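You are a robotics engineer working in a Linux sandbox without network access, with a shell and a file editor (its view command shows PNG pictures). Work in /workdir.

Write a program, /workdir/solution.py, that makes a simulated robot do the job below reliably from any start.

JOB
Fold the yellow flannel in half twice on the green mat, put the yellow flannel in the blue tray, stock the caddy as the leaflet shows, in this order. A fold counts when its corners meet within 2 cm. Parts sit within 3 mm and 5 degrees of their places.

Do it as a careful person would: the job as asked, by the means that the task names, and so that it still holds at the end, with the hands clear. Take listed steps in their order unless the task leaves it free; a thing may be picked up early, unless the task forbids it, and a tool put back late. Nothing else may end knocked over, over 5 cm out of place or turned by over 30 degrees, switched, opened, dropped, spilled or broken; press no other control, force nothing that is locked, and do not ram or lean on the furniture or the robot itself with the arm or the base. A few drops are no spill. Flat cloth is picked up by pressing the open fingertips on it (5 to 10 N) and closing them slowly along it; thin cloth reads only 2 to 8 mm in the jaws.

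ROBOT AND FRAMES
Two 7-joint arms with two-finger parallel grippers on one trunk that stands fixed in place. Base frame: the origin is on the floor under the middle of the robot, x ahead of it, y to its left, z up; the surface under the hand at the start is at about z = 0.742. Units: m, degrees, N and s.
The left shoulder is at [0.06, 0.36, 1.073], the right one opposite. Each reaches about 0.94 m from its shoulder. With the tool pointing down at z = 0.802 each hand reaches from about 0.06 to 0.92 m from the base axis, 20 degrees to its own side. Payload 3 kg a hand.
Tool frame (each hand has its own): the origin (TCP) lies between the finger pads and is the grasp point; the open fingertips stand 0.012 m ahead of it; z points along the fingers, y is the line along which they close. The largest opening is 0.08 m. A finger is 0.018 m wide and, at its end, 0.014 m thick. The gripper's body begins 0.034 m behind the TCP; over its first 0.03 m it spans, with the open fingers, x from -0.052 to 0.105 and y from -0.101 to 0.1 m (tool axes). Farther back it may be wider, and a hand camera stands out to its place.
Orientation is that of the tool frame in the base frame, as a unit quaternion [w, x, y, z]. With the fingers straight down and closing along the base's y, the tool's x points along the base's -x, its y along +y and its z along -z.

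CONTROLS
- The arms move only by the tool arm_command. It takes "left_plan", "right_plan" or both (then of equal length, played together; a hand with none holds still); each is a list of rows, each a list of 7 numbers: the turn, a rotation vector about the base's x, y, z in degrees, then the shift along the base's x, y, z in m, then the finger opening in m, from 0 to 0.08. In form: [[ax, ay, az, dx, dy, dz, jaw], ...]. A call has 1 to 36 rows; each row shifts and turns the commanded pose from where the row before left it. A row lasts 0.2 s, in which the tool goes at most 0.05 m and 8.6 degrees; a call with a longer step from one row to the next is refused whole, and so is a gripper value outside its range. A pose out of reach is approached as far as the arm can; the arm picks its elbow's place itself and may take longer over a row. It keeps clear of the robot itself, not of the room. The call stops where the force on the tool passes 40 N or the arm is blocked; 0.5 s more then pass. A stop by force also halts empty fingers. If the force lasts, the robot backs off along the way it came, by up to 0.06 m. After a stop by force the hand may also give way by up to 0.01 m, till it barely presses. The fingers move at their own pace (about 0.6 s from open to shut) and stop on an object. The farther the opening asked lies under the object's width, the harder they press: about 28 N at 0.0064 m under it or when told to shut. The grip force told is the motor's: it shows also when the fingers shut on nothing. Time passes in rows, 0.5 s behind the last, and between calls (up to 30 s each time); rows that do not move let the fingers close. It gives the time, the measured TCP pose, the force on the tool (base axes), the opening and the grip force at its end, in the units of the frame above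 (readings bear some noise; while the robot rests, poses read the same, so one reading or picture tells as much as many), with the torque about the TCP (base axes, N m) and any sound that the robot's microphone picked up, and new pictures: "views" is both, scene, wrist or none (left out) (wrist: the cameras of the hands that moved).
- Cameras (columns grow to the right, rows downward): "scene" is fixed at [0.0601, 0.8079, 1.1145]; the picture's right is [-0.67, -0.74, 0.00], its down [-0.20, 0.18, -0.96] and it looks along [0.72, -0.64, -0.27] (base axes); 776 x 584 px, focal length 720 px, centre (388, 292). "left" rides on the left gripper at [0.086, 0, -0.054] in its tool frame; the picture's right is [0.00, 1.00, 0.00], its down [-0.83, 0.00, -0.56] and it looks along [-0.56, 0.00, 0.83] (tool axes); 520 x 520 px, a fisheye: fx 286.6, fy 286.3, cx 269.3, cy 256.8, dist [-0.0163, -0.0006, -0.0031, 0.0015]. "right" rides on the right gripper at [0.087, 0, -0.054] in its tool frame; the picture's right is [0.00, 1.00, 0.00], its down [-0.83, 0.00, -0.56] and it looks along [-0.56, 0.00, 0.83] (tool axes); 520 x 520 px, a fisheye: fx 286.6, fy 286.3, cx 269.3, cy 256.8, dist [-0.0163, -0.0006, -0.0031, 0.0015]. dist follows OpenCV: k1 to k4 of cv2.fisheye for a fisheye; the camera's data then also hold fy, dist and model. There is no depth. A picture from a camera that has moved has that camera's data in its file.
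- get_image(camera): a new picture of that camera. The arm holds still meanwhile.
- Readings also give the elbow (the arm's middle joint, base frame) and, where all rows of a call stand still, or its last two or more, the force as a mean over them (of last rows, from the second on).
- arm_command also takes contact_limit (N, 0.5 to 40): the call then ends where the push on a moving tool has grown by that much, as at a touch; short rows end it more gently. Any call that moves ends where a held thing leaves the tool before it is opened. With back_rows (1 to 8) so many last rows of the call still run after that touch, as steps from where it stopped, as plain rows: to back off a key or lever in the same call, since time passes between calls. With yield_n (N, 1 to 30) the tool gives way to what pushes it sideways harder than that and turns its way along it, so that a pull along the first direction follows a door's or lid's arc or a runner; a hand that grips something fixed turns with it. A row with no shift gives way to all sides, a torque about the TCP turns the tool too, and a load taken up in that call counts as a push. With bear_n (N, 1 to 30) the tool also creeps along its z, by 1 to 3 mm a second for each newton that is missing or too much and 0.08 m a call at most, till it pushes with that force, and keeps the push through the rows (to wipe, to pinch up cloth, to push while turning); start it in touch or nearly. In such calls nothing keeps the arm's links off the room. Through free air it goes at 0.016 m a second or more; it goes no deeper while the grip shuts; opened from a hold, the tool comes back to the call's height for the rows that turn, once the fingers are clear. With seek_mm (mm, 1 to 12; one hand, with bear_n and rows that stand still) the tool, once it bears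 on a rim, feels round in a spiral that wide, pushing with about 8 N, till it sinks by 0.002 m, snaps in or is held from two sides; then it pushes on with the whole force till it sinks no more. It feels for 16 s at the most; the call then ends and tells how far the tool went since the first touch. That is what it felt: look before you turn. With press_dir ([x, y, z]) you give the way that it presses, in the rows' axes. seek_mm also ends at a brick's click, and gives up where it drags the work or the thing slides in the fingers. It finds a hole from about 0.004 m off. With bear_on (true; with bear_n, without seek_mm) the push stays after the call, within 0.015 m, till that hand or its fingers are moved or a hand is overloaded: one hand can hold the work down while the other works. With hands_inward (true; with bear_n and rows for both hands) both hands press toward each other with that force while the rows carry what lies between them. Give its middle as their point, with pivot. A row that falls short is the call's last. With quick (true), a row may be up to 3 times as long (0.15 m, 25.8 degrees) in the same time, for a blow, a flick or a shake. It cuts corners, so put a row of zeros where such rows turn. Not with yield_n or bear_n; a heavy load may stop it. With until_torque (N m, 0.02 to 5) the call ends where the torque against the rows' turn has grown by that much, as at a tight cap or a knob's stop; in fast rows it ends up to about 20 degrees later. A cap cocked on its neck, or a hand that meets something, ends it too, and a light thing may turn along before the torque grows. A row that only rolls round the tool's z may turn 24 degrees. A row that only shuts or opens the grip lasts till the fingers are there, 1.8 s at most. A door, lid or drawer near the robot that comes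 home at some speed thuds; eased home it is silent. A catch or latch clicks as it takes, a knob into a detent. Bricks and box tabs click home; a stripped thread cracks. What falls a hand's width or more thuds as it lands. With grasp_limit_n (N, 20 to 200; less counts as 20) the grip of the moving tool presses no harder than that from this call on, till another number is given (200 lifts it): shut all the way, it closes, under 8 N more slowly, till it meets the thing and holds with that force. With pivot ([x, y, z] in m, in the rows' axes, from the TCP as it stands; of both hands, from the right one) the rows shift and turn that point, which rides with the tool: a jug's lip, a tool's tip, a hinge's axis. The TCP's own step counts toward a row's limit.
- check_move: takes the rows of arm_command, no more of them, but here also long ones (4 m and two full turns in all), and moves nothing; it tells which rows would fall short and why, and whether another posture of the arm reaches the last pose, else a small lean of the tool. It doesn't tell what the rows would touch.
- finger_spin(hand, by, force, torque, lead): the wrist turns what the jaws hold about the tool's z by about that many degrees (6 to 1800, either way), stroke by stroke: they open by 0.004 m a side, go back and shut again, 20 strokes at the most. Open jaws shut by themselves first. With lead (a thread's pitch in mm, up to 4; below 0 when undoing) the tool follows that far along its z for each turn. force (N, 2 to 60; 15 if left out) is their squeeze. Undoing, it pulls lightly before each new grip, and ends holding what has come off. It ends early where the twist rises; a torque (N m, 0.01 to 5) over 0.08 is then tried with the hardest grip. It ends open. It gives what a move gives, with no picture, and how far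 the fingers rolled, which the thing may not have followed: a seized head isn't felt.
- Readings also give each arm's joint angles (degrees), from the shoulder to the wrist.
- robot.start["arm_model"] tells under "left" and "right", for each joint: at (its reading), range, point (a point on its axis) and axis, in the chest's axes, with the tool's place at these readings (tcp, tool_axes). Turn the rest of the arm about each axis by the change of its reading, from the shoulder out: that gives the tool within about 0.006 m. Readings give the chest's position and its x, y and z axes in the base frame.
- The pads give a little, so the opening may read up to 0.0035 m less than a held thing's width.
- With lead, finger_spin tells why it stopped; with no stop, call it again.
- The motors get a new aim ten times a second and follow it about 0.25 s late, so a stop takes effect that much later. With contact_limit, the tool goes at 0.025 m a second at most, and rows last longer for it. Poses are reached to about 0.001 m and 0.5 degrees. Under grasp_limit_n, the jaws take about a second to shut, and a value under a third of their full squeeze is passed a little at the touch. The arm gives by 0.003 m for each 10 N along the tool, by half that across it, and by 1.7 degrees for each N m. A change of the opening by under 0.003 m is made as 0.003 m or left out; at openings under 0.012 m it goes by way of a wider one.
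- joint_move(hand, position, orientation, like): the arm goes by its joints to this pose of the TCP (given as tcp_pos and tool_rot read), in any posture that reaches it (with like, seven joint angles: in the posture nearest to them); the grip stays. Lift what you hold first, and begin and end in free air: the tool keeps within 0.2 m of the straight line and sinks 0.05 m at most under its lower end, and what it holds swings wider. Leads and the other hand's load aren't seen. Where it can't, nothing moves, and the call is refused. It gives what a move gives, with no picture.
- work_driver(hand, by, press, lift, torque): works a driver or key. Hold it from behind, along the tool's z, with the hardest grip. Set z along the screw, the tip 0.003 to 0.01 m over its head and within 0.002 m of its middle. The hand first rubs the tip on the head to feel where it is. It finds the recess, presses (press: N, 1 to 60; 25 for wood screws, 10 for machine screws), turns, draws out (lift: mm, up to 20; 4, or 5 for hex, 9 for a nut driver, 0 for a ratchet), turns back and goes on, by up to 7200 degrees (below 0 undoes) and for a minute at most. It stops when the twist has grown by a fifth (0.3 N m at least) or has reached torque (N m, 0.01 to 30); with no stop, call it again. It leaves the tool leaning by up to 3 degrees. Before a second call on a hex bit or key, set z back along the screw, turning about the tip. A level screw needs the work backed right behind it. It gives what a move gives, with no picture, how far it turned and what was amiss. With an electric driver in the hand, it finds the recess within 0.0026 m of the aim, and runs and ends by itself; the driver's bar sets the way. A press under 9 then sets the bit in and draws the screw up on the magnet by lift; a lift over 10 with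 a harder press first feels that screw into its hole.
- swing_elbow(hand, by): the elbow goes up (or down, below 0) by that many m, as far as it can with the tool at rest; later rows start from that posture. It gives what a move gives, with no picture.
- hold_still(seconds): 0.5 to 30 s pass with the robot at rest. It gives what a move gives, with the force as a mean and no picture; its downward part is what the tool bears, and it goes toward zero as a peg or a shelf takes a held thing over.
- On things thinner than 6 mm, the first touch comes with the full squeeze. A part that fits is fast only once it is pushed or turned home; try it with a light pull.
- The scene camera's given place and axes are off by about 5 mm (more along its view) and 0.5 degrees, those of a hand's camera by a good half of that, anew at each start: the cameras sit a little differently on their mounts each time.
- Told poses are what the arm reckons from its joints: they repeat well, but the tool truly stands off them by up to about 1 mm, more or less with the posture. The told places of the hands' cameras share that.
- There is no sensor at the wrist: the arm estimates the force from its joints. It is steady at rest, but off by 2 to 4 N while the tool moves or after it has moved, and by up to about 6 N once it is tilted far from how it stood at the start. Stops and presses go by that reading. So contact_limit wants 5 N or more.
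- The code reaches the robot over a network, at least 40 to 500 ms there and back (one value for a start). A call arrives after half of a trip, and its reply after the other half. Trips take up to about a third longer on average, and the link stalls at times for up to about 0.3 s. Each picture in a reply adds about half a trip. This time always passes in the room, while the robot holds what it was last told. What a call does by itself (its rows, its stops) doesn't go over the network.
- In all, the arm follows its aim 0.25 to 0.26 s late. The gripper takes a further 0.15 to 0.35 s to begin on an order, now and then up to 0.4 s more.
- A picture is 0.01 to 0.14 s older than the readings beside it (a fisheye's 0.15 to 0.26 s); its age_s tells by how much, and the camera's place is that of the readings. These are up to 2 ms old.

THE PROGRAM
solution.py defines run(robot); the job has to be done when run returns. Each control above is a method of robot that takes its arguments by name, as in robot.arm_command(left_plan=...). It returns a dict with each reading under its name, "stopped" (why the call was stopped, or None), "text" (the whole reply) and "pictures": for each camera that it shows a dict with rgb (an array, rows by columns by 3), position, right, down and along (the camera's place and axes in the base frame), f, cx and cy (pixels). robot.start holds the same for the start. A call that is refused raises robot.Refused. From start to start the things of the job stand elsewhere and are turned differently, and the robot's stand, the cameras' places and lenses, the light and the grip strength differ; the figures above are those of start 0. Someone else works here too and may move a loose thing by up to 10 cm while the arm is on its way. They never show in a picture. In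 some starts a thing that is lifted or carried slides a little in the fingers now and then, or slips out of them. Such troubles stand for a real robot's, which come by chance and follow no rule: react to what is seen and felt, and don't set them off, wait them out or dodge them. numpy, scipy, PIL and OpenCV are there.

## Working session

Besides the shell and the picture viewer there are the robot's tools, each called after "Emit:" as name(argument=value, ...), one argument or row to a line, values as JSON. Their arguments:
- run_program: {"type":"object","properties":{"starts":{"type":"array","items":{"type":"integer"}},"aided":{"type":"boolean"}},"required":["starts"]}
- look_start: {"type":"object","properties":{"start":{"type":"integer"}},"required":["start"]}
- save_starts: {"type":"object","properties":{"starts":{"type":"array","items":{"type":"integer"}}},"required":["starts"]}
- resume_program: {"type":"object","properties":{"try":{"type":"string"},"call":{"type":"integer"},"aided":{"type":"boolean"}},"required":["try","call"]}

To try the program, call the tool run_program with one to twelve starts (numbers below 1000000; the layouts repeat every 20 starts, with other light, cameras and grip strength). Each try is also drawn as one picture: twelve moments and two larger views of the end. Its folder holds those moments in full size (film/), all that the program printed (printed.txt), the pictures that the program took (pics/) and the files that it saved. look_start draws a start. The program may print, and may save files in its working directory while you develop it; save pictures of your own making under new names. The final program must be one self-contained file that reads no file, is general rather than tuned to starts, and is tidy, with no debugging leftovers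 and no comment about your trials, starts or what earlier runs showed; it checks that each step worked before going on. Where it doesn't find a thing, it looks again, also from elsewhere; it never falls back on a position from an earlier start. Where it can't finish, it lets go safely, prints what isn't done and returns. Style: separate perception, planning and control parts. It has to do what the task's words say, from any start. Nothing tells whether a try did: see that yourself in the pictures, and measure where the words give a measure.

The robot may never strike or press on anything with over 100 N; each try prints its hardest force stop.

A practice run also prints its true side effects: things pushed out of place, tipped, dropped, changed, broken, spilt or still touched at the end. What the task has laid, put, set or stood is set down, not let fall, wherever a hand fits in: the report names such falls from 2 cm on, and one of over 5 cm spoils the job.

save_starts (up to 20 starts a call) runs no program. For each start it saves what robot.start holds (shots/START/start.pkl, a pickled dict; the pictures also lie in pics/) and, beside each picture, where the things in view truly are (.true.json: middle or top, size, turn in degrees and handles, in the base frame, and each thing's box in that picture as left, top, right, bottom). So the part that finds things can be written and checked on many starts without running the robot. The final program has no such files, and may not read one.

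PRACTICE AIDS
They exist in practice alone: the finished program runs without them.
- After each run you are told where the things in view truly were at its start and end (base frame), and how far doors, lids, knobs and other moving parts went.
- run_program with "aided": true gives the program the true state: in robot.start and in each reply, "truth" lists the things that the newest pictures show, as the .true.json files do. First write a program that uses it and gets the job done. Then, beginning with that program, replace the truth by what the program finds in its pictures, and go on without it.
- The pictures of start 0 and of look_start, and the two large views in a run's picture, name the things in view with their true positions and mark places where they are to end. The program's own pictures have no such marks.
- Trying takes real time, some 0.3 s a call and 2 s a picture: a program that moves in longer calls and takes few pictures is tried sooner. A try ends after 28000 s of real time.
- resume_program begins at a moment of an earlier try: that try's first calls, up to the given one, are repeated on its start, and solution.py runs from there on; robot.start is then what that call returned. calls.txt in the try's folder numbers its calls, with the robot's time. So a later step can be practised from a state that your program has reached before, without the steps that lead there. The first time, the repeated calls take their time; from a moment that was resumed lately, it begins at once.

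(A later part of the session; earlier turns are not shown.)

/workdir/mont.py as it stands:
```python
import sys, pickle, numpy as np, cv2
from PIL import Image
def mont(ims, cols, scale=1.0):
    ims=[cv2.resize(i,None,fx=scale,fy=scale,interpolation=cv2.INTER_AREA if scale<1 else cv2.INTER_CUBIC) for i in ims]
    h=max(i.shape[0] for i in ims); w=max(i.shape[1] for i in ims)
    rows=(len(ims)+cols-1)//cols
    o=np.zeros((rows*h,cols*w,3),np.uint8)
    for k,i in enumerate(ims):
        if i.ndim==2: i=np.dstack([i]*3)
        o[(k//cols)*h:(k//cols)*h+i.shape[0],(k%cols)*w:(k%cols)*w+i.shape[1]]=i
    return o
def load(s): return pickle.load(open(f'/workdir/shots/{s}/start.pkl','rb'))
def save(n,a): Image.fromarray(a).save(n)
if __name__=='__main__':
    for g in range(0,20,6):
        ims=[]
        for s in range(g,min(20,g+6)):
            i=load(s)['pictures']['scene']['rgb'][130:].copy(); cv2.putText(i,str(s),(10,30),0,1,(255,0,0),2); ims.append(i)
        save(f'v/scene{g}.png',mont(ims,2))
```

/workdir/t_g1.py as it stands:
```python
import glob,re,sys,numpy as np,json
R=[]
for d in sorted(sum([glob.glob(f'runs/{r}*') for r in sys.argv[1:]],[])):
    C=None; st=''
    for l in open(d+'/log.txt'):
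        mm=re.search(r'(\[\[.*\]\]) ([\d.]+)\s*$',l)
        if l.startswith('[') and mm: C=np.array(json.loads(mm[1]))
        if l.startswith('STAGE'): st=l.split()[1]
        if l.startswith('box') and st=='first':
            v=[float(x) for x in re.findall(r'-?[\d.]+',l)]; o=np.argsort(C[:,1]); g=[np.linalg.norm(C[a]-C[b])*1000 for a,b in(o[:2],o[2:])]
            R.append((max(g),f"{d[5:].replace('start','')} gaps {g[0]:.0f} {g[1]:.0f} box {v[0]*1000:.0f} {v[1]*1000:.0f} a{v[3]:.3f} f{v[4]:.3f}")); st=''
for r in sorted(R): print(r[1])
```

```bash
cd /workdir && cat sm.py harness.py t_gap.py; python3 sm.py 064 '^(open|trouble|redo|push|DONE|STAGE done)' | cut -c1-1500
```

```text
"""Compact summary of a batch: notes, stops and corner states."""
import sys,glob,re,numpy as np,ast
pat=sys.argv[2] if len(sys.argv)>2 else '.'
for d in sorted(glob.glob(f'runs/{sys.argv[1]}*')):
    out=[]; stage=''
    for l in open(d+'/log.txt'):
        l=l.strip()
        if l.startswith('['):
            n=l[1:l.index(']')]
            if 'STOP' in l: out.append(f"[{n} {l.split()[1]} {l[l.index('STOP'):][:48]}]")
            c=re.search(r'(\[\[.*\]\]) ([0-9.]+)',l)
            if c and stage:
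                C=np.array(ast.literal_eval(c.group(1))); D=np.linalg.norm(C[:,None]-C,axis=2)
                if stage=='first':
                    o=np.argsort(C[:,1]); out.append(f'#{n} '+' '.join(str(np.round((C[a]-C[b])*1000).astype(int).tolist()) for a,b in(o[:2],o[2:])))
                else: out.append(f'#{n} {int(D.max()*1000)}mm '+str(np.round((C-C.mean(0))*1000).astype(int).tolist()).replace(' ',''))
                stage=''
        elif l.startswith('STAGE'): stage=l.split()[1]; out.append(stage.upper())
        elif re.match(r'(share|mat |tray |File|Traceback|[~^]|self\.|try|m\.|arms|aside|raise|return|sol\.|folder)',l): pass
        else: out.append(re.sub(r'(\d\.\d{3})\d+',r'\1',l)[:70])
    print(d[9:],'|',' | '.join(o for o in out if re.search(pat,o)))
"""Development wrapper: logs every call and keeps the flannel's views."""
import glob, time, builtins, traceback, numpy as np, cv2, types, sys, pickle, json
from PIL import Image
def log(*a):
    with open('log.txt','a') as f: builtins.print(*[np.round(x,4).tolist() if isinstance(x,(np.ndarray,float)) else x for x in a],file=f)
def build():
    return ''.join(open(f).read() for f in sorted(glob.glob('/workdir/src/*.py')))
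def load():
    m=types.ModuleType('sol'); sys.modules['sol']=m; m.note=log
    src=build(); open('sol_used.py','w').write(src) if 'runs' in __import__('os').getcwd() else None
    import linecache; linecache.cache['sol.py']=(len(src),None,src.splitlines(True),'sol.py')
    exec(compile(src,'sol.py','exec'),m.__dict__); return m
def thing(o,name):
    for t in o.get('truth') or []:
        if t['name']==name: return t
def roll(q):
    w,x,y,z=np.array(q)/np.linalg.norm(q); return round(float(np.degrees(2*(y*z+w*x))),2)
class Proxy:
    def __init__(s,r): s._r=r; s.start=r.start; s.Refused=r.Refused; s.n=0; s.last=r.start; s.read=r.start; s.pic=None
    def __getattr__(s,name):
        def f(**kw):
            t=time.time(); s.n+=1
            fr=[x.name for x in traceback.extract_stack() if x.filename=='sol.py' and x.name not in('play','run','<lambda>')]
            try: o=getattr(s._r,name)(**kw)
            except Exception as e: log(f'[{s.n}] {name} REFUSED',e,kw); raise
            s.last=o
            if 'left_tcp_pos' in o: s.read=o
            ex={k:v for k,v in kw.items() if not k.endswith('_plan')}
            for c,p in o.get('pictures',{}).items():
                Image.fromarray(p['rgb']).save(f'c{s.n:03d}_{c}.png')
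                json.dump({**{k:(v.tolist() if hasattr(v,'tolist') else v) for k,v in p.items() if k!='rgb'},'truth':o.get('truth'),'pose':{k:v for k,v in getattr(s,'read',{}).items() if k.startswith(c+'_')}},open(f'c{s.n:03d}_{c}.json','w'))
            fl=thing(o,'yellow flannel') if name=='get_image' else None
            log(f"[{s.n}] {'>'.join(fr[-3:])} t={o.get('clock','')} r={time.time()-t:.0f}",ex or '',('STOP '+o['stopped'][:90]) if o.get('stopped') else '',
                *[f"{h[0]}:{o[h+'_tcp_pos']} F{o[h+'_ft_force']} T{o[h+'_torque']} w{o[h+'_gripper_width']} g{o[h+'_gripper_force']} r{roll(o[h+'_tool_rot'])}" for h in('left','right') if h+'_plan' in kw and h+'_tcp_pos' in o],
                *( [fl['own_corners'],fl['lies_open']] if fl else []),*[v for k,v in o.items() if 'sound' in k or 'heard' in k])
            return o
        return f
def draw(m,f,truth,label):
    i=np.clip(f.plan.image,0,255).astype(np.uint8).copy(); P=lambda p: tuple(int(round(v)) for v in ((np.array(p[:2])-f.plan.low)/f.plan.step)[::-1])
    for p in f.outline[::3]: cv2.circle(i,P(p),0,(0,0,255),-1)
    for c in f.corners(): cv2.circle(i,P(c.tip),5,(255,255,255) if c.square else (0,0,0),1)
    i=i[::-1,::-1].copy(); H,W=i.shape[:2]
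    if truth:
        for k,c in enumerate(truth['own_corners']):
            q=P(c); q=(W-1-q[0],H-1-q[1]); cv2.circle(i,q,3,(255,0,255),-1); cv2.putText(i,f'{k}z{int((c[2]-0.742)*1000)}',q,0,0.6,(255,255,255),1)
    return i[90:-70,90:-130]
def setup(robot):
    m=load(); p=Proxy(robot); init=m.Flannel.__init__
    def wrapped(self,*a,**k):
        init(self,*a,**k); Image.fromarray(draw(m,self,thing(p.last,'yellow flannel'),'')).save(f'top{p.n:03d}.png')
    m.Flannel.__init__=wrapped
    return m,p
def run(robot,f=None):
    m,p=setup(robot)
    try: (f or (lambda m,p:m.run(p)))(m,p)
    except Exception as e:
        log(traceback.format_exc()); print('EXC',repr(e)[:200],'at call',p.n)
def variant(n):
    import os
    for k in range(n):
        try: os.mkdir(f'/workdir/v/lock{k}'); log('variant',k,time.strftime('%X')); return k
        except FileExistsError: pass
    return 0

def resumed(m,p,run):
    """Arms and Folder as they were in an earlier try, with its calibration."""
    import os
    from cam import loadpic
    A=m.Arms(p); cache=f'/workdir/runs/{run}/cal.pkl'
    if not os.path.exists(cache):
        views={h:[m.View(loadpic(f)) for f in sorted(glob.glob(f'/workdir/runs/{run}/c0*_{h}.png'))[:3]] for h in m.HANDS}
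        mounts,mat=m.calibrate(views,m.find_mat(views['right'][0])); pickle.dump((mounts,mat.middle,mat.yaw),open(cache,'wb'))
    A.mounts,c,yaw=pickle.load(open(cache,'rb'))
    return A,m.Folder(A,m.Rectangle(c,m.MAT_SIZE,yaw))

def whole(minutes,again=()):
    """The whole job; the flannel is given up after so many real minutes. At the starts in again it is once taken out of the tray."""
    def f(m,p):
        import os
        t0=time.time(); start=int(os.getcwd().split('start')[-1]) if 'start' in os.getcwd() else -1
        heap,fold,tray,stock=m.Folder.lay_from_heap,m.Folder.fold_and_stow,m.Folder.lay_in_tray,m.Stocker.stock; once=[start in again]
        def heap2(s,*a):
            if time.time()-t0>60*minutes: raise TimeoutError
            return heap(s,*a)
        def fold2(s):
            try: fold(s); log('STAGE cloth done',round((time.time()-t0)/60))
            except TimeoutError: log('STAGE cloth TIMEOUT')
        def tray2(s):
            tray(s)
            if once[0]: once[0]=False; raise m.Trouble('forced')
        def stock2(s): stock(s); log('STAGE caddy done',round((time.time()-t0)/60))
        m.Folder.lay_from_heap,m.Folder.fold_and_stow,m.Folder.lay_in_tray,m.Stocker.stock=heap2,fold2,tray2,stock2
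        m.run(p)
    return f


def cloth(minutes):
    """The flannel's job over and over, for so many real minutes."""
    def f(m,p):
        t0=time.time(); heap,again,tray=m.Folder.lay_from_heap,m.Folder.lay_again,m.Folder.lay_in_tray
        def heap2(s,*a):
            if time.time()-t0>60*minutes: raise TimeoutError
            return heap(s,*a)
        def again2(s,*a):
            if time.time()-t0>60*(minutes+6): raise TimeoutError
            return again(s,*a)
        def tray2(s):
            tray(s); log('STAGE done',round((time.time()-t0)/60))
            if time.time()-t0<60*(minutes-12): raise m.Trouble('forced')
        m.Folder.lay_from_heap,m.Folder.lay_again,m.Folder.lay_in_tray=heap2,again2,tray2
        A=m.Arms(p); mat=m.locate_mat(A); m.Stocker(A,mat).clear_mat()
        try: m.Folder(A,mat).fold_and_stow()
        except TimeoutError: log('STAGE timeout')
    return f
import glob,re,sys,numpy as np,json
for d in sorted(sum([glob.glob(f'runs/{r}*') for r in sys.argv[1:]],[])):
    C=None; st=''; out=[]
    for l in open(d+'/log.txt'):
        mm=re.search(r'(\[\[.*\]\]) ([\d.]+)\s*$',l)
        if l.startswith('[') and mm: C=np.array(json.loads(mm[1]))
        if l.startswith('STAGE'): st=l.split()[1]
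        if l.startswith('box') and st in('second','tray') and C is not None:
            v=[float(x) for x in re.findall(r'-?[\d.]+',l)]; g=np.linalg.norm(C[:,None]-C[None],axis=-1).max()*1000
            o=np.argsort(C[:,2]); rel=((C-C.mean(0))[o,:2]*1000).round().astype(int).tolist()
            out.append(f"{st[:1]} {g:3.0f} box {v[0]*1000:.0f} {v[1]*1000:.0f} f{v[4]:.3f}"+(f' {rel}'.replace(' ','') if st=='second' else ''))
        if l.startswith('thick'): out.append(l.strip())
    if out: print(d[5:].replace('start',''),' | '.join(out))
start160 | open 0.214 | open 0.339 | open 0.292 | trouble the arms find no way | open 0.515 | open 0.328 | open 0.730 | open 0.866 | push 0.007 | push 0.004 | push 0.003 | push 0.004 | push 0.003 | redo the strip's lower layer does not show | open 0.500 | open 0.893 | open 0.852 | push 0.006 | push 0.005 | push 0.003 | push 0.003 | push 0.004 | redo the strip's lower layer does not show | open 0.498 | open 0.895 | open 0.862 | push 0.006 | push 0.004 | push 0.004 | push 0.003 | push 0.003 | push 0.003 | redo the strip's lower layer does not show | open 0.502 | open 0.896
start161 | open 0.232 | open 0.749 | open 0.886 | push 0.007 | push 0.005 | push 0.004 | push 0.004 | push 0.004 | redo the strip's lower layer does not show | open 0.507 | open 0.886 | push 0.006 | push 0.004 | push 0.004 | push 0.004 | push 0.003 | redo the strip's lower layer does not show | open 0.496 | open 0.892 | push 0.007 | push 0.005 | push 0.005 | push 0.005 | redo the strip's lower layer does not show | open 0.506 | open 0.890 | push 0.006 | push 0.003 | push 0.004 | push 0.003 | push 0.003 | push 0.003 | redo the strip's lower layer does not show | open 0.500 | open 0.896 | push 0.007 | push 0.005 | push 0.004 | push 0.004 | push 0.004 | redo the strip's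 lower layer does not show | open 0.508 | open 0.891 | push 0.005 | push 0.004 | push 0.003 | push 0.003 | redo the arms find no way | redo the left hand fell short of [0.523 0.255 1.002] | open 0.450 | open 0.821 | open 0.886 | push 0.006 | push 0.004 | push 0.004 | push 0.003 | push 0.004 | redo the strip's lower layer does not show | open 0.505
start163 | open 0.217 | open 0.695 | open 0.842 | push 0.007 | push 0.004 | push 0.003 | push 0.003 | push 0.003 | redo the strip's lower layer does not show | open 0.503 | open 0.876 | push 0.007 | push 0.005 | push 0.004 | push 0.004 | push 0.003 | redo the strip's lower layer does not show | open 0.507 | open 0.904 | push 0.007 | push 0.005 | push 0.005 | push 0.004 | redo the strip's lower layer does not show | open 0.512 | open 0.884 | push 0.007 | push 0.004 | push 0.003 | push 0.003 | redo the second fold's corners do not meet | open 0.280 | open 0.593 | trouble the left hand fell short of [ 0.569 -0.157  0.759] | open 0.593 | trouble the left hand fell short of [ 0.568 -0.157  0.759] | open 0.593 | trouble the left hand fell short of [ 0.569 -0.158  0.759] | open 0.594 | trouble the left hand fell short of [ 0.569 -0.158  0.759] | open 0.593 | open 0.362 | open 0.355
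start164 | open 0.215 | open 0.692 | open 0.879 | push 0.007 | push 0.003 | push 0.003 | push 0.003 | push 0.003 | push 0.003 | redo the strip's lower layer does not show | open 0.506 | open 0.869 | push 0.007 | push 0.005 | push 0.003 | push 0.004 | push 0.004 | redo the strip's lower layer does not show | open 0.510 | open 0.891 | push 0.004 | push 0.003 | DONE | redo forced | open 0.277 | trouble the arms find no way | open 0.177 | trouble the arms find no way | open 0.216 | open 0.691 | open 0.859 | push 0.005 | redo the right hand fell short of [ 0.514 -0.119  0.932] | open 0.215
start165 | open 0.259 | open 0.425 | trouble the arms find no way | open 0.269 | trouble the arms find no way | open 0.217 | open 0.754 | open 0.889 | push 0.006 | DONE | redo forced | open 0.274 | trouble the arms find no way | open 0.157 | trouble the arms find no way | open 0.170 | trouble the arms find no way | open 0.205 | trouble the arms find no way | open 0.199 | trouble the arms find no way | open 0.515 | open 0.662 | open 0.850 | open 0.892 | open 0.847
start166 | open 0.238 | open 0.282 | open 0.733 | open 0.915 | push 0.004 | DONE | redo forced | open 0.258 | open 0.396 | trouble the right hand fell short of [ 0.623 -0.026  0.962] | open 0.479 | trouble the right hand fell short of [ 0.623 -0.026  0.962] | open 0.441 | trouble the right hand fell short of [ 0.623 -0.026  0.962] | open 0.487 | trouble the right hand fell short of [ 0.623 -0.026  0.962] | open 0.490 | trouble the right hand fell short of [ 0.623 -0.026  0.962] | open 0.456
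start167 | open 0.263 | trouble the arms find no way | open 0.262 | open 0.714 | open 0.888 | push 0.007 | push 0.003 | push 0.003 | DONE | redo forced | open 0.283 | open 0.321 | open 0.566 | open 0.781 | trouble a pinch came up empty | open 0.767 | open 0.816 | open 0.884 | trouble the arms find no way | open 0.274 | open 0.434
start169 | open 0.257 | open 0.692 | open 0.874 | push 0.007 | DONE | redo forced | open 0.256 | trouble the arms find no way | open 0.198 | trouble the arms find no way | open 0.170 | trouble the arms find no way | open 0.154 | trouble the arms find no way | open 0.174 | trouble the arms find no way | open 0.226 | open 0.582 | open 0.754 | open 0.866 | push 0.006 | push 0.004 | push 0.004 | push 0.003 | push 0.003 | push 0.003 | redo the strip's lower layer does not show | open 0.495 | open 0.869 | push 0.007 | push 0.003 | push 0.003 | push 0.003 | push 0.003 | redo the strip's lower layer does not show | open 0.507
start170 | open 0.284 | open 0.280 | trouble stopped in row 7 (right hand): the held thing left the tool; t | open 0.267 | open 0.726 | open 0.872 | open 0.839 | push 0.007 | push 0.005 | push 0.005 | push 0.005 | redo the strip's lower layer does not show | open 0.506 | open 0.525 | open 0.606 | trouble stopped in row 5 (left hand): the held thing left the tool; th | open 0.324 | open 0.400 | open 0.630 | trouble stopped in row 6 (left hand): the force on the tool passed its | open 0.442
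start172 | open 0.227 | open 0.772 | open 0.902 | push 0.007 | DONE | redo forced | open 0.277 | open 0.539 | open 0.364 | open 0.674 | open 0.880 | push 0.004 | push 0.004 | push 0.003 | push 0.003 | DONE
start177 | open 0.230 | open 0.640 | open 0.738 | open 0.885 | push 0.006 | push 0.004 | push 0.003 | DONE | redo forced | open 0.266 | trouble the arms find no way | open 0.197 | trouble the arms find no way | open 0.275 | open 0.565 | open 0.642 | open 0.867 | trouble a pinch came up empty | open 0.846 | open 0.756 | redo a pinch came up empty | open 0.721 | open 0.916 | open 0.755 | push 0.006 | push 0.003 | push 0.003 | push 0.003 | push 0.003 | DONE
start178 | open 0.254 | open 0.481 | open 0.902 | open 0.899 | push 0.006 | push 0.004 | push 0.004 | push 0.003 | push 0.004 | redo the strip's lower layer does not show | open 0.509 | open 0.886 | push 0.006 | push 0.003 | push 0.003 | push 0.003 | push 0.003 | push 0.003 | redo the strip's lower layer does not show | open 0.497 | open 0.894 | open 0.897 | push 0.005 | push 0.003 | push 0.003 | push 0.003 | push 0.003 | push 0.003 | push 0.003 | redo the strip's lower layer does not show | open 0.501 | open 0.900 | redo the left hand gets no hold of the strip's lower layer | open 0.511 | open 0.863 | trouble a pinch came up empty | open 0.852 | open 0.790 | open 0.892 | push 0.004 | redo stopped in row 16 (right hand): the arm was blocked; the commande | open 0.264
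```

```bash
cd /workdir && python3 sm.py 064 '^(ledge|push|redo|FIRST|SECOND|SIDE|TRAY|#|mat shows)' | sed 's/ledge 0.003 //g; s/push 0.00/p/g; s/redo the strip.s lower layer does not show/NOSHOW/g' | cut -c1-1900; python3 t_gap.py 064
```

```text
start160 | FIRST | #256 [-5, -11, -14] [14, -17, -7] | 3.5 3.4 | p7 | 4.8 6.0 | p4 | 5.9 6.0 | p3 | 5.4 6.0 | p4 | 5.7 6.0 | p3 | NOSHOW | FIRST | #334 [-5, -10, -13] [14, -14, -9] | 3.3 5.2 | p6 | 4.5 6.0 | p5 | 5.8 6.0 | p3 | 5.6 6.0 | p3 | 4.8 6.0 | p4 | NOSHOW | FIRST | #413 [-5, -10, -14] [15, -16, -9] | 3.3 4.3 | p6 | 5.2 6.0 | p4 | 5.0 6.0 | p4 | 6.3 5.9 | p3 | 6.1 6.0 | p3 | 6.3 5.9 | p3 | NOSHOW
start161 | FIRST | #93 [1, -4, -1] [0, -3, -3] | 4.2 2.2 | p7 | 4.5 6.0 | p5 | 4.8 5.9 | p4 | 4.8 6.0 | p4 | 5.1 6.0 | p4 | NOSHOW | FIRST | #160 [0, -2, 2] [0, -2, 2] | 3.3 4.5 | p6 | 4.6 6.0 | p4 | 4.7 5.9 | p4 | 5.5 5.7 | p4 | 5.6 5.9 | p3 | NOSHOW | FIRST | #227 [1, -2, -2] [-1, 0, -2] | 5.3 2.1 | p7 | 3.7 6.0 | p5 | 4.2 6.0 | p5 | 4.5 6.0 | p5 | NOSHOW | FIRST | #287 [0, -1, 2] [-1, -1, 2] | 3.3 6.0 | p6 | 5.9 6.0 | p3 | 5.4 6.0 | p4 | 6.3 6.0 | p3 | 6.5 6.0 | p3 | 6.0 6.0 | p3 | NOSHOW | FIRST | #361 [1, -4, -2] [0, -1, -2] | 5.0 1.9 | p7 | 4.5 6.0 | p5 | 4.9 5.9 | p4 | 5.1 6.0 | p4 | 4.8 6.0 | p4 | NOSHOW | FIRST | #428 [-1, -3, 2] [-1, -2, 1] | 3.6 5.8 | p5 | 5.4 6.0 | p4 | 6.3 6.0 | p3 | 5.6 6.0 | p3 | 7.2 6.0 | redo the arms find no way | redo the left hand fell short of [0.523 0.255 1.002] | FIRST | #550 [2, -4, -1] [0, -1, -1] | 3.3 4.9 | p6 | 5.0 6.0 | p4 | 5.3 6.0 | p4 | 5.7 6.0 | p3 | 5.4 6.0 | p4 | NOSHOW
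start163 | #29 193mm [[-43,90,-13],[40,35,-13],[-31,-103,-8],[34,-22,33]] | FIRST | #123 [3, 0, 2] [0, -5, 2] | 31.9 2.1 | p7 | 4.8 5.9 | p4 | 5.9 5.9 | p3 | 5.6 5.8 | p3 | 6.3 5.9 | p3 | NOSHOW | FIRST | #190 [1, -2, -3] [1, -3, -3] | 29.1 2.2 | p7 | 4.1 5.9 | p5 | 4.9 5.9 | p4 | 5.2 5.9 | p4 | 5.7 5.9 | p3 | NOSHOW | FIRST | #257 [0, -1, 2] [1, -3, 3] | 34.0 2.2 | p7 | 3.9 5.9 | p5 | 4.1 5.9 | p5 | 5.3 5.9 | p4 | NOSHOW | FIRST | #317 [1, -3, -3] [-2, -1, -2] | 31.5 3.4 | p7 | 5.3 5.8 | p4 | 6.7 5.9 | p3 | 6.1 6.0 | p3 | 7.2 5.9 | SECOND | #371 21mm [[-2,12,-1],[-3,-8,0],[8,-7,-1],[-2,2,4]] | redo the second fold's corners do not meet
start164 | FIRST | #117 [1, -4, -3] [1, -3, -1] | 9.3 2.2 | p7 | 6.7 5.8 | p3 | 6.5 5.8 | p3 | 6.4 5.9 | p3 | 7.0 5.8 | p3 | 6.8 5.8 | p3 | NOSHOW | FIRST | #191 [-1, -1, 2] [1, -5, 2] | 3.3 2.9 | p7 | 4.1 5.9 | p5 | 5.6 5.8 | p3 | 5.2 5.8 | p4 | 5.2 5.8 | p4 | NOSHOW | FIRST | #258 [0, -7, -3] [-4, -6, -2] | 5.2 5.9 | p4 | 6.7 5.9 | p3 | 7.1 5.9 | SECOND | #298 15mm [[7,-4,-3],[-2,-3,4],[-2,8,1],[-2,-2,-1]] | SIDE | #303 15mm [[7,-4,-3],[-2,-3,4],[-2,8,1],[-2,-2,-1]] | 11.4 5.9 | ledge 0.011 11.4 5.9 | ledge 0.02 21.1 0.9 | TRAY | #321 11mm [[1,2,-3],[1,-6,3],[0,6,2],[-2,-2,-1]] | redo forced | #328 11mm [[1,2,-3],[1,-6,3],[0,6,2],[-2,-2,-1]] | FIRST | #431 [0, -5, -1] [2, -3, -4] | 4.1 6.0 | p5 | 8.1 5.9 | redo the right hand fell short of [ 0.514 -0.119  0.932]
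start165 | FIRST | #179 [-3, -3, -6] [1, -2, -3] | 3.5 6.0 | p6 | 8.3 6.0 | SECOND | #212 19mm [[-2,10,-1],[-4,-8,6],[6,-2,-3],[-1,1,-2]] | SIDE | #217 19mm [[-2,10,-1],[-4,-8,6],[6,-2,-3],[-1,1,-2]] | 17.7 5.8 | ledge 0.011 17.7 5.8 | ledge 0.02 20.1 2.3 | TRAY | #234 17mm [[1,6,-2],[-2,-9,7],[2,3,-4],[0,0,-3]] | redo forced | #241 17mm [[1,6,-2],[-2,-9,7],[2,3,-4],[0,0,-3]]
start166 | #29 222mm [[-30,105,-2],[41,28,-2],[-45,-117,-2],[36,-15,6]] | FIRST | #149 [1, -6, -5] [-7, -3, -7] | 5.3 5.9 | p4 | 7.5 5.9 | SECOND | #182 13mm [[8,-1,-4],[-1,2,6],[-3,3,-2],[-4,-3,-2]] | SIDE | #187 13mm [[8,-1,-4],[-1,2,6],[-3,3,-2],[-4,-3,-2]] | 8.2 5.8 | ledge 0.011 13.2 1.8 | ledge 0.02 33.0 1.5 | TRAY | #205 11mm [[4,4,-5],[1,-2,5],[-4,-1,2],[-3,-2,0]] | redo forced | #212 11mm [[4,4,-5],[1,-2,5],[-4,-1,2],[-3,-2,0]]
start167 | FIRST | #118 [0, -2, 2] [0, -3, 2] | 19.5 2.0 | p7 | 6.3 5.9 | p3 | 6.8 5.9 | p3 | 7.3 5.8 | SECOND | #165 15mm [[-4,-2,3],[6,-7,-2],[1,8,-2],[-3,1,2]] | SIDE | #170 15mm [[-4,-2,3],[6,-7,-2],[1,8,-2],[-3,1,2]] | 15.4 6.0 | ledge 0.011 15.4 6.0 | ledge 0.02 23.8 0.8 | TRAY | #188 19mm [[-4,-6,3],[11,5,-2],[1,7,-2],[-6,-4,0]] | redo forced | #195 19mm [[-4,-6,3],[11,5,-2],[1,7,-2],[-6,-4,0]]
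start169 | #29 217mm [[-33,96,-8],[45,25,-3],[-39,-122,-8],[27,1,18]] | FIRST | #124 [0, 0, 3] [1, -1, -4] | 12.4 2.1 | p7 | 7.1 5.9 | SECOND | #157 9mm [[5,-1,-3],[-2,-2,3],[0,5,0],[-3,-2,-1]] | SIDE | #162 9mm [[5,-1,-3],[-2,-2,3],[0,5,0],[-3,-2,-1]] | 7.5 6.0 | ledge 0.011 13.5 2.0 | ledge 0.02 33.6 1.3 | TRAY | #179 10mm [[5,2,-3],[-2,-3,3],[-1,1,0],[-3,-1,-1]] | redo forced | #186 10mm [[5,2,-3],[-2,-3,3],[-1,1,0],[-3,-1,-1]] | FIRST | #368 [-1, -7, -2] [-2, -4, 0] | 3.3 5.7 | p6 | 5.4 6.0 | p4 | 5.4 6.0 | p4 | 6.0 6.0 | p3 | 5.7 6.0 | p3 | 6.0 6.0 | p3 | NOSHOW | FIRST | #442 [-2, -1, 2] [3, -7, 14] | 3.4 2.4 | p7 | 5.9 5.9 | p3 | 5.8 5.7 | p3 | 5.6 5.8 | p3 | 6.0 6.0 | p3 | NOSHOW
start170 | FIRST | #199 [-1, -3, -2] [1, -3, -3] | 3.6 2.0 | p7 | 3.6 6.0 | p5 | 4.4 5.8 | p5 | 3.9 6.0 | p5 | NOSHOW
start172 | #29 203mm [[0,101,-12],[55,8,-12],[-74,-89,-12],[19,-19,37]] | FIRST | #114 [-1, -3, -4] [0, 0, 2] | 3.9 2.4 | p7 | 8.7 5.9 | SECOND | #147 10mm [[6,1,-3],[-1,-2,4],[-2,1,1],[-3,1,-2]] | SIDE | #152 10mm [[6,1,-3],[-1,-2,4],[-2,1,1],[-3,1,-2]] | 11.1 5.8 | ledge 0.011 11.7 4.5 | ledge 0.02 21.4 1.3 | TRAY | #170 17mm [[3,7,-3],[3,-9,5],[-4,-1,1],[-2,5,-2]] | redo forced | #177 17mm [[3,7,-3],[3,-9,5],[-4,-1,1],[-2,5,-2]] | FIRST | #317 [3, -3, -2] [-1, -2, 0] | 5.1 5.9 | p4 | 5.5 6.0 | p4 | 6.5 5.6 | p3 | 6.3 6.0 | p3 | 7.1 5.6 | SECOND | #371 10mm [[-1,6,1],[-2,-4,3],[7,1,-1],[-3,-3,-1]] | SIDE | #376 10mm [[-1,6,1],[-2,-4,3],[7,1,-1],[-3,-3,-1]] | 12.6 5.9 | ledge 0.011 12.6 5.9 | ledge 0.02 26.4 1.2 | TRAY | #394 10mm [[1,2,5],[-2,-2,2],[5,0,-4],[-3,1,-1]]
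start177 | #29 241mm [[25,125,-12],[42,-6,-11],[-68,-98,-12],[-1,-21,35]] | FIRST | #126 [0, -4, 2] [-2, -5, 2] | 3.5 4.1 | p6 | 5.2 5.8 | p4 | 6.8 5.8 | p3 | 7.1 5.7 | SECOND | #173 11mm [[1,0,0],[-5,-1,1],[-2,1,2],[6,-1,-3]] | SIDE | #178 11mm [[1,0,0],[-5,-1,1],[-2,1,2],[6,-1,-3]] | 3.3 4.7 | ledge 0.011 32.1 2.1 | ledge 0.02 32.1 2.1 | TRAY | #195 12mm [[1,2,1],[-5,-2,1],[-2,-4,2],[5,4,-4]] | redo forced | #202 12mm [[1,2,1],[-5,-2,1],[-2,-4,2],[5,4,-4]] | redo a pinch came up empty | FIRST | #376 [-14, -15, -3] [0, -3, 2] | 3.3 6.0 | p6 | 6.6 5.3 | p3 | 6.7 5.8 | p3 | 6.6 5.9 | p3 | 6.6 5.4 | p3 | 7.7 5.9 | SECOND | #437 19mm [[-2,5,-1],[4,-12,4],[-7,3,0],[4,3,-4]] | SIDE | #442 19mm [[-2,5,-1],[4,-12,4],[-7,3,0],[4,3,-4]] | 4.5 6.0 | ledge 0.011 16.5 1.9 | ledge 0.02 33.7 1.9 | TRAY | #460 25mm [[0,9,0],[1,-14,3],[-8,-4,2],[5,10,-5]]
start178 | #29 218mm [[-32,111,-7],[48,37,-7],[-44,-107,-5],[26,-40,20]] | FIRST | #150 [-2, -4, -2] [0, -4, -2] | 3.3 4.0 | p6 | 5.4 6.0 | p4 | 5.3 5.9 | p4 | 5.6 5.9 | p3 | 5.1 6.0 | p4 | NOSHOW | FIRST | #217 [-1, -2, 2] [1, -4, 3] | 3.3 5.2 | p6 | 5.6 5.6 | p3 | 5.9 5.8 | p3 | 5.6 5.7 | p3 | 5.7 5.8 | p3 | 5.6 5.7 | p3 | NOSHOW | FIRST | #302 [-1, -1, 2] [1, -4, 4] | 4.3 5.9 | p5 | 6.6 5.8 | p3 | 6.9 5.8 | p3 | 6.8 5.9 | p3 | 6.7 5.9 | p3 | 6.9 5.8 | p3 | 6.9 5.8 | p3 | NOSHOW | FIRST | #383 [28, -7, 2] [-3, -7, 0] | 13.2 5.8 | redo the left hand gets no hold of the strip's lower layer | FIRST | #454 [-2, 0, -2] [2, -5, 3] | 5.0 5.5 | p4 | 7.9 5.5 | redo stopped in row 16 (right hand): the arm was blocked; the commande
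064_163 s  21 box 182 177 f0.911[[-2,12],[8,-7],[-3,-8],[-2,2]] | s  21 box 173 177 f0.920[[-2,12],[8,-7],[-3,-8],[-2,2]] | s 324 box 253 276 f0.522[[70,180],[-160,-49],[35,-61],[54,-70]] | s 294 box 254 265 f0.532[[44,182],[-157,-32],[41,-73],[74,-78]]
064_164 s  16 box 171 169 f0.936[[7,-4],[-2,-2],[-2,8],[-2,-3]] | t  11 box 168 164 f0.958
064_165 s  19 box 172 170 f0.960[[6,-2],[-1,1],[-2,10],[-4,-8]] | t  18 box 166 165 f0.956
064_166 s  14 box 169 166 f0.942[[8,-1],[-3,3],[-4,-3],[-1,2]] | t  12 box 165 165 f0.946
064_167 s  16 box 173 170 f0.951[[6,-7],[1,8],[-3,1],[-4,-2]] | t  19 box 171 173 f0.913
064_169 s   9 box 166 168 f0.952[[5,-1],[-3,-2],[0,5],[-2,-2]] | t  10 box 164 165 f0.956
064_172 s  10 box 167 167 f0.962[[6,1],[-3,1],[-2,1],[-1,-2]] | t  18 box 164 167 f0.935 | s  11 box 172 168 f0.963[[-3,-3],[7,1],[-1,6],[-2,-4]] | t  10 box 171 164 f0.923
064_177 s  12 box 169 163 f0.961[[6,-1],[1,0],[-5,-1],[-2,1]] | t  12 box 166 166 f0.961 | s  19 box 169 166 f0.954[[4,3],[-2,5],[-7,3],[4,-12]] | t  26 box 167 171 f0.929
```

```bash
cd /workdir && diff src_062/g_fold.py src/g_fold.py | grep '^<' | head -150
```

```text
<     PASSES, ROUNDS = 16, 6      # how often it tries to lay the flannel open, and to fold it
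<         self.misses = 0
<         return self.arms.jaw[hand] == 0 and self.arms.width(hand) > CLOTH_WIDTH
<     @property
<     def jaw(self):
<         """The opening for pinches that need not be exact; it changes after each miss."""
<         return PINCH_JAW + 0.006 * (self.misses % 3)
<         """Set the open fingertips on the cloth."""
<     def level(self, poses, jaw):
<         """Roll the pressing hands until both fingertips bear a share of the load."""
<             turns = {}
<             for hand, pose in poses.items():
<                 axis = at(heading(pose.yaw), 0)
<                 share = self.arms.torque(hand) @ axis / (PINCH_FORCE * (jaw / 2 + 0.007))
<                 turns[hand] = 1.2 * np.sign(share) * axis * (abs(share) > 0.7)
<             if not any(turn.any() for turn in turns.values()):
<             self.arms.play({hand: [[*turn / 2, 0, 0, 0, jaw]] * 2 + [[0] * 6 + [jaw]] * 3 for hand, turn in turns.items()},
<                            bear_n=PINCH_FORCE, press_dir=DOWN)
<     def pinch(self, poses, jaw=PINCH_JAW, thick=0.003):
<         self.touch_down(poses, jaw, PINCH_FORCE, thick)
<         self.level(poses, jaw)
<         """Look from lookout and make the first possible one of the pinches that choose(flannel) plans."""
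<             self.arms.jaw[hand] = JAW_MAX
<             self.arms.move(**{hand: lookout})
<             choices = ({hand: [pose.raised(0.07), pose]} for pose in choose(self.see(hand)) if pose is not None)
<             if self.pinch({hand: self.arms.first_possible(choices)[hand][-1]}, self.jaw, thick):
<     def lay_from_heap(self, flannel):
<         self.take("right", reaching("right", at(flannel.middle - (0.06, 0), MAT_Z + 0.24)), thick=0.01, choose=lambda seen: [
<             nearest_pinch("right", seen, seen.farthest(unit([-0.3, -1])) if on_mat else seen.middle, yaws_about(15), self.jaw),
<             nearest_pinch("right", seen, seen.farthest(unit([-1, 0])), yaws_about(0), self.jaw)])
<         self.take("left", self.hover("left", 0.17, 0.05 + shift, 0.22), thick=0.005, choose=lambda seen: [
<             nearest_pinch("left", seen, seen.farthest([0, 1]), yaws_about(-30, 30), self.jaw)])
<         self.take("right", self.hover("right", 0.07, -0.07, 0.22), lambda seen: trailing_corner_pinches(seen, self.jaw))
<         poses, clean = {}, True
<             poses[hand] = edge_pinch(hand, flannel, [-1, way], self.jaw)
<                 tip, clean = flannel.farthest(unit([-1, way])), False
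<                 poses[hand] = required(nearest_pinch(hand, flannel, tip, yaws_about(INWARD_YAW[hand], 30), self.jaw))
<         if poses["left"].pos[1] - poses["right"].pos[1] < 0.14:
<             return self.lay_from_heap(flannel)
<         if not self.pinch(poses, self.jaw):
<         in_a_row = 0
<         for _ in range(self.PASSES):
<             sheet = flannel.spread_sheet()
<             note("open", flannel.area / FLANNEL_SIDE ** 2)
<             half_open = flannel.area > 0.54 * FLANNEL_SIDE ** 2 or flannel.is_folded(1, slack=0.015)
<             in_a_row = in_a_row + 1 if half_open and in_a_row < 4 else 0
<                 self.lay_again(flannel) if in_a_row else self.lay_from_heap(flannel)
<         raise Trouble("the flannel does not come open")
<         A pinch takes only the layer that the fingertips touch. So the upper one is pushed back a little,
<         and the fingers lean so that just their rims bear on the lower one, which lifts the other in.
<         arms, inward = self.arms, heading(yaw)
<         for start, push in ((0.012, 0.0125), (0.018, 0.006)):
<             self.touch_down({"left": required(pinch_pose("left", edge + start * inward, yaw, 2))}, PINCH_JAW, 5)
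<             arms.play({"left": [[0, 0, 0, *(push / 4 * inward), 0, PINCH_JAW]] * 4}, bear_n=5, press_dir=DOWN)
<             arms.move(speed=0.1, left=arms.pose("left").raised(0.04))
<             edge = edge - self.see("left").reach(edge, -inward, 0.025) * inward
<             if not self.pinch({"left": required(pinch_pose("left", edge + 0.004 * inward, yaw, 1, 24))}):
<                 break
<             if mat_shows(arms.look("left"), edge + 0.005 * inward):
<                 return
<             self.let_go("left")
<             (25, -6), (28, 0), (22, -12), (30, -10), (18, -16))))
<         if not (flannel.is_folded(2) and self.feels_even(flannel)):
<     def feels_even(self, flannel):
<         """Whether the folded flannel is as thick at its open corner as in its middle; it is not where a corner is tucked under."""
<         arms, outward = self.arms, heading(flannel.box().yaw + 135)
<         heights = []
<         for inset in (0.031, 0.09, 0.014):
<             self.touch_down({"right": required(pinch_pose("right", flannel.farthest(outward) - inset * outward, angle_of(-outward), 4))}, 0.0, 4)
<             heights.append(arms.pose("right").pos[2])
<             note("thick", inset, round(1000 * (heights[-1] - 0.754), 1), arms.force("right")[2])
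<             arms.move(speed=0.1, right=arms.pose("right").raised(0.02))
<         arms.jaw["right"] = JAW_MAX
<         return True
<                 return tray, Flannel(view, self.mat.middle)
<         tray, flannel = self.see_tray()
<                 arms.head_for(speed=0.1, right=way_into_tray(tray, tip))
<             tray, flannel = self.see_tray()
<             if flannel.lies_in(tray):
<                 if not left_over:
```

```bash
cd /workdir && f(){ grep -n -B$3 -A$4 -m${5:-1} "$2" runs/064_start$1/log.txt | cut -c1-330; echo ----; }; f 161 'redo the arms find no way' 22 8; f 164 'redo the right hand fell short' 12 1; f 178 'redo stopped in row 16' 8 1
```

```text
592-[464] fold_second>take_open_edge>pinch t=908.7 r=8   l:[0.5764, -0.1054, 0.7658] F[1.4, -3.0, -0.6] T[0.39, 0.14, 0.07] w0.0035 g22.3 r-0.13
593-[465] take_open_edge>move>head_for t=909.6 r=5   l:[0.5762, -0.1051, 0.7707] F[1.8, 0.8, -2.4] T[0.08, -0.07, -0.35] w0.0035 g21.8 r0.01
594-[466] take_open_edge>look>wait t=910.9 r=7 {'seconds': 0.5} 
595-[467] fold_second>take_open_edge>look t= r=4 {'camera': 'left'}  [[0.57, 0.04, 0.743], [0.568, 0.036, 0.744], [0.568, -0.251, 0.745], [0.571, -0.25, 0.743]] 0.47
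596-mat shows -0.34491917
597-[468] take_open_edge>move>head_for t=912.8 r=12   l:[0.5765, -0.1061, 0.7714] F[-1.3, 0.9, -1.2] T[0.12, -0.22, -0.24] w0.0032 g22.4 r-8.69
598-[469] touch_down>move>head_for t=915.3 r=24   r:[0.7185, -0.1059, 0.7612] F[0.4, -0.2, -0.9] T[0.02, 0.23, 0.0] w0.039 g0.0 r-0.34
599-[470] pinch>touch_down>press t=917.3 r=27 {'bear_n': 9.0, 'press_dir': [0.0, 0.0, -1.0]}  r:[0.7189, -0.1056, 0.7563] F[-3.1, -0.3, 8.8] T[-0.22, 0.32, 0.09] w0.039 g0.1 r-0.23
600-[471] fold_and_stow>fold_second>pinch t=919.7 r=18 {'bear_n': 9.0, 'press_dir': [0.0, 0.0, -1.0]}  r:[0.7197, -0.1051, 0.7562] F[-2.4, -1.2, 10.5] T[0.17, 0.22, 0.08] w0.0077 g14.5 r-0.34
601-[472] fold_and_stow>fold_second>pinch t=922.3 r=18   r:[0.7184, -0.1062, 0.7622] F[-0.3, -0.3, -4.5] T[-0.07, 0.26, -0.14] w0.0019 g22.2 r-0.46
602-[473] fold_second>first_possible>possible t= r=3  
603-check left hand would fall short: row 5 (row 5: the arm would meet the other arm; short by 0.02 m and 9.0 degrees; no clear posture reaches the last pose fr
604-[474] fold_second>first_possible>possible t= r=4  
605-check left hand would fall short: row 5, 6 (row 5: the arm would meet the other arm; short by 0.027 m and 11.0 degrees; no clear posture reaches the last po
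606-[475] fold_second>first_possible>possible t= r=4  
607-check left hand would fall short: row 5, 6, 7 (row 5: the arm would meet the other arm; short by 0.017 m and 7.0 degrees; no clear posture reaches the last 
608-[476] fold_second>first_possible>possible t= r=3  
609-check left hand would fall short: row 7 (row 7: the arm would meet the other arm; short by 0.02 m and 12.0 degrees; no clear posture reaches the last pose f
610-[477] fold_second>first_possible>possible t= r=4  
611-check right hand would fall short: row 6 (row 6: the arm would meet the other arm; short by 0.023 m and 7.0 degrees; no clear posture reaches the last pose 
612-[478] fold_second>first_possible>possible t= r=4  
613-check left hand would fall short: row 7 (row 7: the arm would meet the other arm; short by 0.024 m and 15.0 degrees; no clear posture reaches the last pose 
614:redo the arms find no way
615-[479] fold_and_stow>put_down>grip t=925.4 r=10   l:[0.5762, -0.106, 0.7715] F[-0.6, 1.0, 0.7] T[-0.11, 0.01, -0.2] w0.0502 g0.0 r-8.91 r:[0.7185, -0.1065, 0.7624] F[-0.8, -1.6, -2.6] T[0.09, 0.12, -0.11] w0.0499 g0.1 r-0.23
616-[480] survey>move>head_for t=927.3 r=5   l:[0.574, -0.0859, 0.8879] F[0.4, -0.4, 0.2] T[0.04, -0.02, -0.19] w0.08 g0.0 r-8.49 r:[0.7139, -0.1058, 0.8934] F[-1.0, -0.4, -1.9] T[-0.03, 0.09, -0.11] w0.08 g0.0 r-0.36
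617-redo the left hand fell short of [0.523 0.255 1.002]
618-[481] fold_and_stow>put_down>grip t=928.6 r=1   l:[0.5739, -0.086, 0.888] F[0.4, -0.4, 0.2] T[0.05, -0.02, -0.2] w0.0499 g0.0 r-8.49
619-[482] fold_and_stow>put_down>head_for t=929.8 r=1   l:[0.5728, -0.0822, 0.8892] F[0.6, 0.7, 0.0] T[-0.08, -0.17, -0.19] w0.0499 g0.0 r-8.49
620-[483] fold_and_stow>put_down>grip t=931.1 r=1   r:[0.7139, -0.1059, 0.8932] F[-1.0, -0.1, -1.6] T[-0.09, 0.09, -0.08] w0.0499 g0.1 r-0.36
621-[484] fold_and_stow>put_down>head_for t=936.5 r=5   r:[0.5221, -0.4651, 1.0025] F[-1.2, 1.9, -3.9] T[-0.23, 0.1, 0.07] w0.0499 g0.1 r0.11
622-[485] survey>move>head_for t=940.6 r=4   l:[0.522, 0.2551, 1.0013] F[1.0, -1.0, 0.2] T[-0.04, 0.04, -0.29] w0.08 g0.1 r0.0 r:[0.6627, -0.1057, 1.0012] F[0.3, -2.6, -3.1] T[0.13, 0.17, -0.09] w0.08 g0.1 r0.11
----
554-mat shows -0.34606057
555-[450] take_open_edge>move>head_for t=792.4 r=9   l:[0.5777, -0.1057, 0.7723] F[3.8, -0.2, 0.3] T[0.01, 0.36, -0.13] w0.0029 g8.6 r-9.83
556-[451] touch_down>move>head_for t=794.7 r=15   r:[0.7219, -0.1042, 0.7618] F[-0.3, -0.6, -0.9] T[0.1, -0.17, 0.04] w0.0384 g0.1 r-0.11
557-[452] pinch>touch_down>press t=796.5 r=12 {'bear_n': 9.0, 'press_dir': [0.0, 0.0, -1.0]}  r:[0.7225, -0.1043, 0.7562] F[-1.2, -1.8, 7.5] T[0.17, -0.1, -0.03] w0.0384 g0.1 r0.0
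558-[453] fold_and_stow>fold_second>pinch t=798.6 r=18 {'bear_n': 9.0, 'press_dir': [0.0, 0.0, -1.0]}  r:[0.7233, -0.1046, 0.7564] F[-1.1, -2.6, 10.4] T[0.12, -0.12, 0.05] w0.0064 g21.1 r0.12
559-[454] fold_and_stow>fold_second>pinch t=800.6 r=14   r:[0.7215, -0.1045, 0.7641] F[0.6, -2.3, -1.1] T[0.32, 0.01, 0.11] w0.0019 g36.0 r0.23
560-[455] fold_second>first_possible>possible t= r=1  
561-check left hand would fall short: row 5 (row 5: the arm would meet the other arm; short by 0.009 m and 4.0 degrees; no clear posture reaches the last pose f
562-[456] fold_second>first_possible>possible t= r=1  
563-check left hand would fall short: row 5 (row 5: the arm would meet the other arm; short by 0.026 m and 11.0 degrees; no clear posture reaches the last pose 
564-[457] fold_second>first_possible>possible t= r=1  
565-[458] fold_second>move>head_for t=803.6 r=28   l:[0.5579, -0.0394, 0.8935] F[2.0, -2.9, -1.3] T[0.2, 0.16, -0.04] w0.0029 g7.7 r2.24 r:[0.6544, -0.1357, 0.8997] F[0.3, -0.9, -2.0] T[0.27, 0.05, -0.1] w0.0019 g36.0 r-0.02
566:redo the right hand fell short of [ 0.514 -0.119  0.932]
567-[459] fold_and_stow>put_down>head_for t=804.4 r=7   l:[0.5617, -0.0397, 0.9014] F[2.8, -2.2, 0.0] T[0.12, 0.19, -0.02] w0.0029 g7.8 r1.79 r:[0.6664, -0.1381, 0.9251] F[-1.4, -1.7, -1.1] T[0.35, -0.11, -0.02] w0.0019 g35.3 r-0.02
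----
618-check right hand would fall short: row 7, 8 (row 7: the arm would meet the other arm; short by 0.022 m and 6.0 degrees; no clear posture reaches the last po
619-[480] fold_second>first_possible>possible t= r=2  
620-check right hand would fall short: row 7, 8 (row 7: the arm would meet the other arm; short by 0.017 m and 5.0 degrees; no clear posture reaches the last po
621-[481] fold_second>first_possible>possible t= r=2  
622-[482] fold_second>move>head_for t=948.8 r=62   l:[0.5123, 0.1258, 0.9325] F[0.8, -4.4, 0.0] T[0.12, 0.02, 0.13] w0.0035 g13.0 r-0.08 r:[0.5111, -0.0173, 0.9316] F[0.9, 6.8, 0.2] T[-0.03, 0.03, 0.05] w0.0019 g35.3 r-0.16
623-[483] carry>move>head_for t=949.7 r=6   l:[0.4875, 0.1272, 0.9323] F[0.7, -7.1, 0.6] T[0.03, 0.1, -0.01] w0.0035 g12.2 r0.32 r:[0.4872, -0.0176, 0.9331] F[0.6, 9.2, 1.0] T[0.01, 0.15, 0.01] w0.0019 g34.8 r-0.24
624-[484] fold_second>lay_folded>wait t=951.4 r=8 {'seconds': 1.0} 
625-[485] carry>move>head_for t=956.7 r=35  STOP stopped in row 16 (right hand): the arm was blocked; the commanded pose is now the measure l:[0.7104, 0.1273, 0.7787] F[0.9, -5.2, 1.9] T[0.05, 0.08, -0.06] w0.0035 g12.4 r-0.49 r:[0.715, -0.017, 0.777] F[0.6, 5.9, 1.3] T[0.18, 0.22, 0.03] w0.0019 g35.4 r0.24
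626:redo stopped in row 16 (right hand): the arm was blocked; the commanded pose is now the measured one
627-[486] fold_and_stow>put_down>grip t=958.8 r=6   l:[0.7107, 0.1275, 0.779] F[0.7, -0.4, 0.8] T[0.27, 0.13, 0.05] w0.0502 g0.1 r-0.57 r:[0.7145, -0.017, 0.777] F[1.5, 0.1, 0.8] T[0.06, 0.17, 0.1] w0.0502 g0.1 r0.16
----
```

```bash
cd /workdir && cat t_top.py; python3 t_g1.py 064 | cut -c1-400; python3 t_top.py 6 064:160:200:420
```

```text
import sys,glob,cv2,numpy as np
from mont import mont,save
ims=[]
for a in sys.argv[2:]:
    r,s,*rg=a.split(':'); d=f'runs/{r}_start{s}'; lo,hi=map(int,rg) if rg else (0,9999)
    for f in sorted(glob.glob(d+'/top*.png'),key=lambda f:int(f.split('top')[-1][:-4])):
        n=int(f.split('top')[-1][:-4])
        if lo<=n<=hi: i=cv2.resize(cv2.imread(f)[...,::-1],None,fx=0.47,fy=0.47,interpolation=cv2.INTER_AREA).copy(); cv2.putText(i,f'{s}:{n}',(3,14),0,0.5,(255,255,255),1); ims.append(i)
save('v/a.png',mont(ims,int(sys.argv[1])))
064_161 gaps 2 2 box 164 324 a1.009 f0.955
064_161 gaps 3 3 box 164 322 a1.002 f0.955
064_161 gaps 3 2 box 169 323 a1.020 f0.940
064_167 gaps 3 4 box 167 323 a1.024 f0.952
064_161 gaps 4 2 box 164 324 a1.001 f0.944
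064_161 gaps 4 4 box 168 324 a1.025 f0.947
064_169 gaps 3 4 box 168 323 a1.017 f0.942
064_163 gaps 2 4 box 167 325 a1.037 f0.963
064_170 gaps 4 4 box 167 325 a1.022 f0.949
064_163 gaps 4 3 box 166 324 a1.031 f0.959
064_163 gaps 4 4 box 166 324 a1.027 f0.958
064_161 gaps 5 1 box 168 320 a1.017 f0.952
064_161 gaps 5 2 box 169 323 a1.027 f0.946
064_172 gaps 5 2 box 163 320 a0.995 f0.957
064_178 gaps 5 4 box 167 325 a1.030 f0.954
064_164 gaps 5 3 box 166 322 a1.016 f0.951
064_172 gaps 5 2 box 167 322 a1.019 f0.954
064_178 gaps 3 5 box 163 325 a1.003 f0.951
064_163 gaps 4 5 box 167 320 a1.010 f0.948
064_164 gaps 5 5 box 169 325 a1.021 f0.935
064_164 gaps 2 5 box 168 322 a1.030 f0.959
064_177 gaps 4 6 box 168 322 a1.013 f0.943
064_178 gaps 2 6 box 163 325 a1.003 f0.954
064_178 gaps 3 6 box 163 326 a1.008 f0.953
064_165 gaps 7 4 box 164 324 a1.006 f0.955
064_169 gaps 7 4 box 164 322 a0.998 f0.949
064_164 gaps 8 7 box 169 326 a1.022 f0.929
064_166 gaps 8 10 box 166 324 a1.005 f0.941
064_169 gaps 3 16 box 168 323 a1.032 f0.958
064_177 gaps 21 4 box 170 323 a1.004 f0.918
064_160 gaps 17 22 box 163 328 a1.007 f0.945
064_160 gaps 18 23 box 163 325 a1.005 f0.952
064_160 gaps 18 24 box 164 328 a1.008 f0.943
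064_178 gaps 29 8 box 170 331 a1.055 f0.941
```

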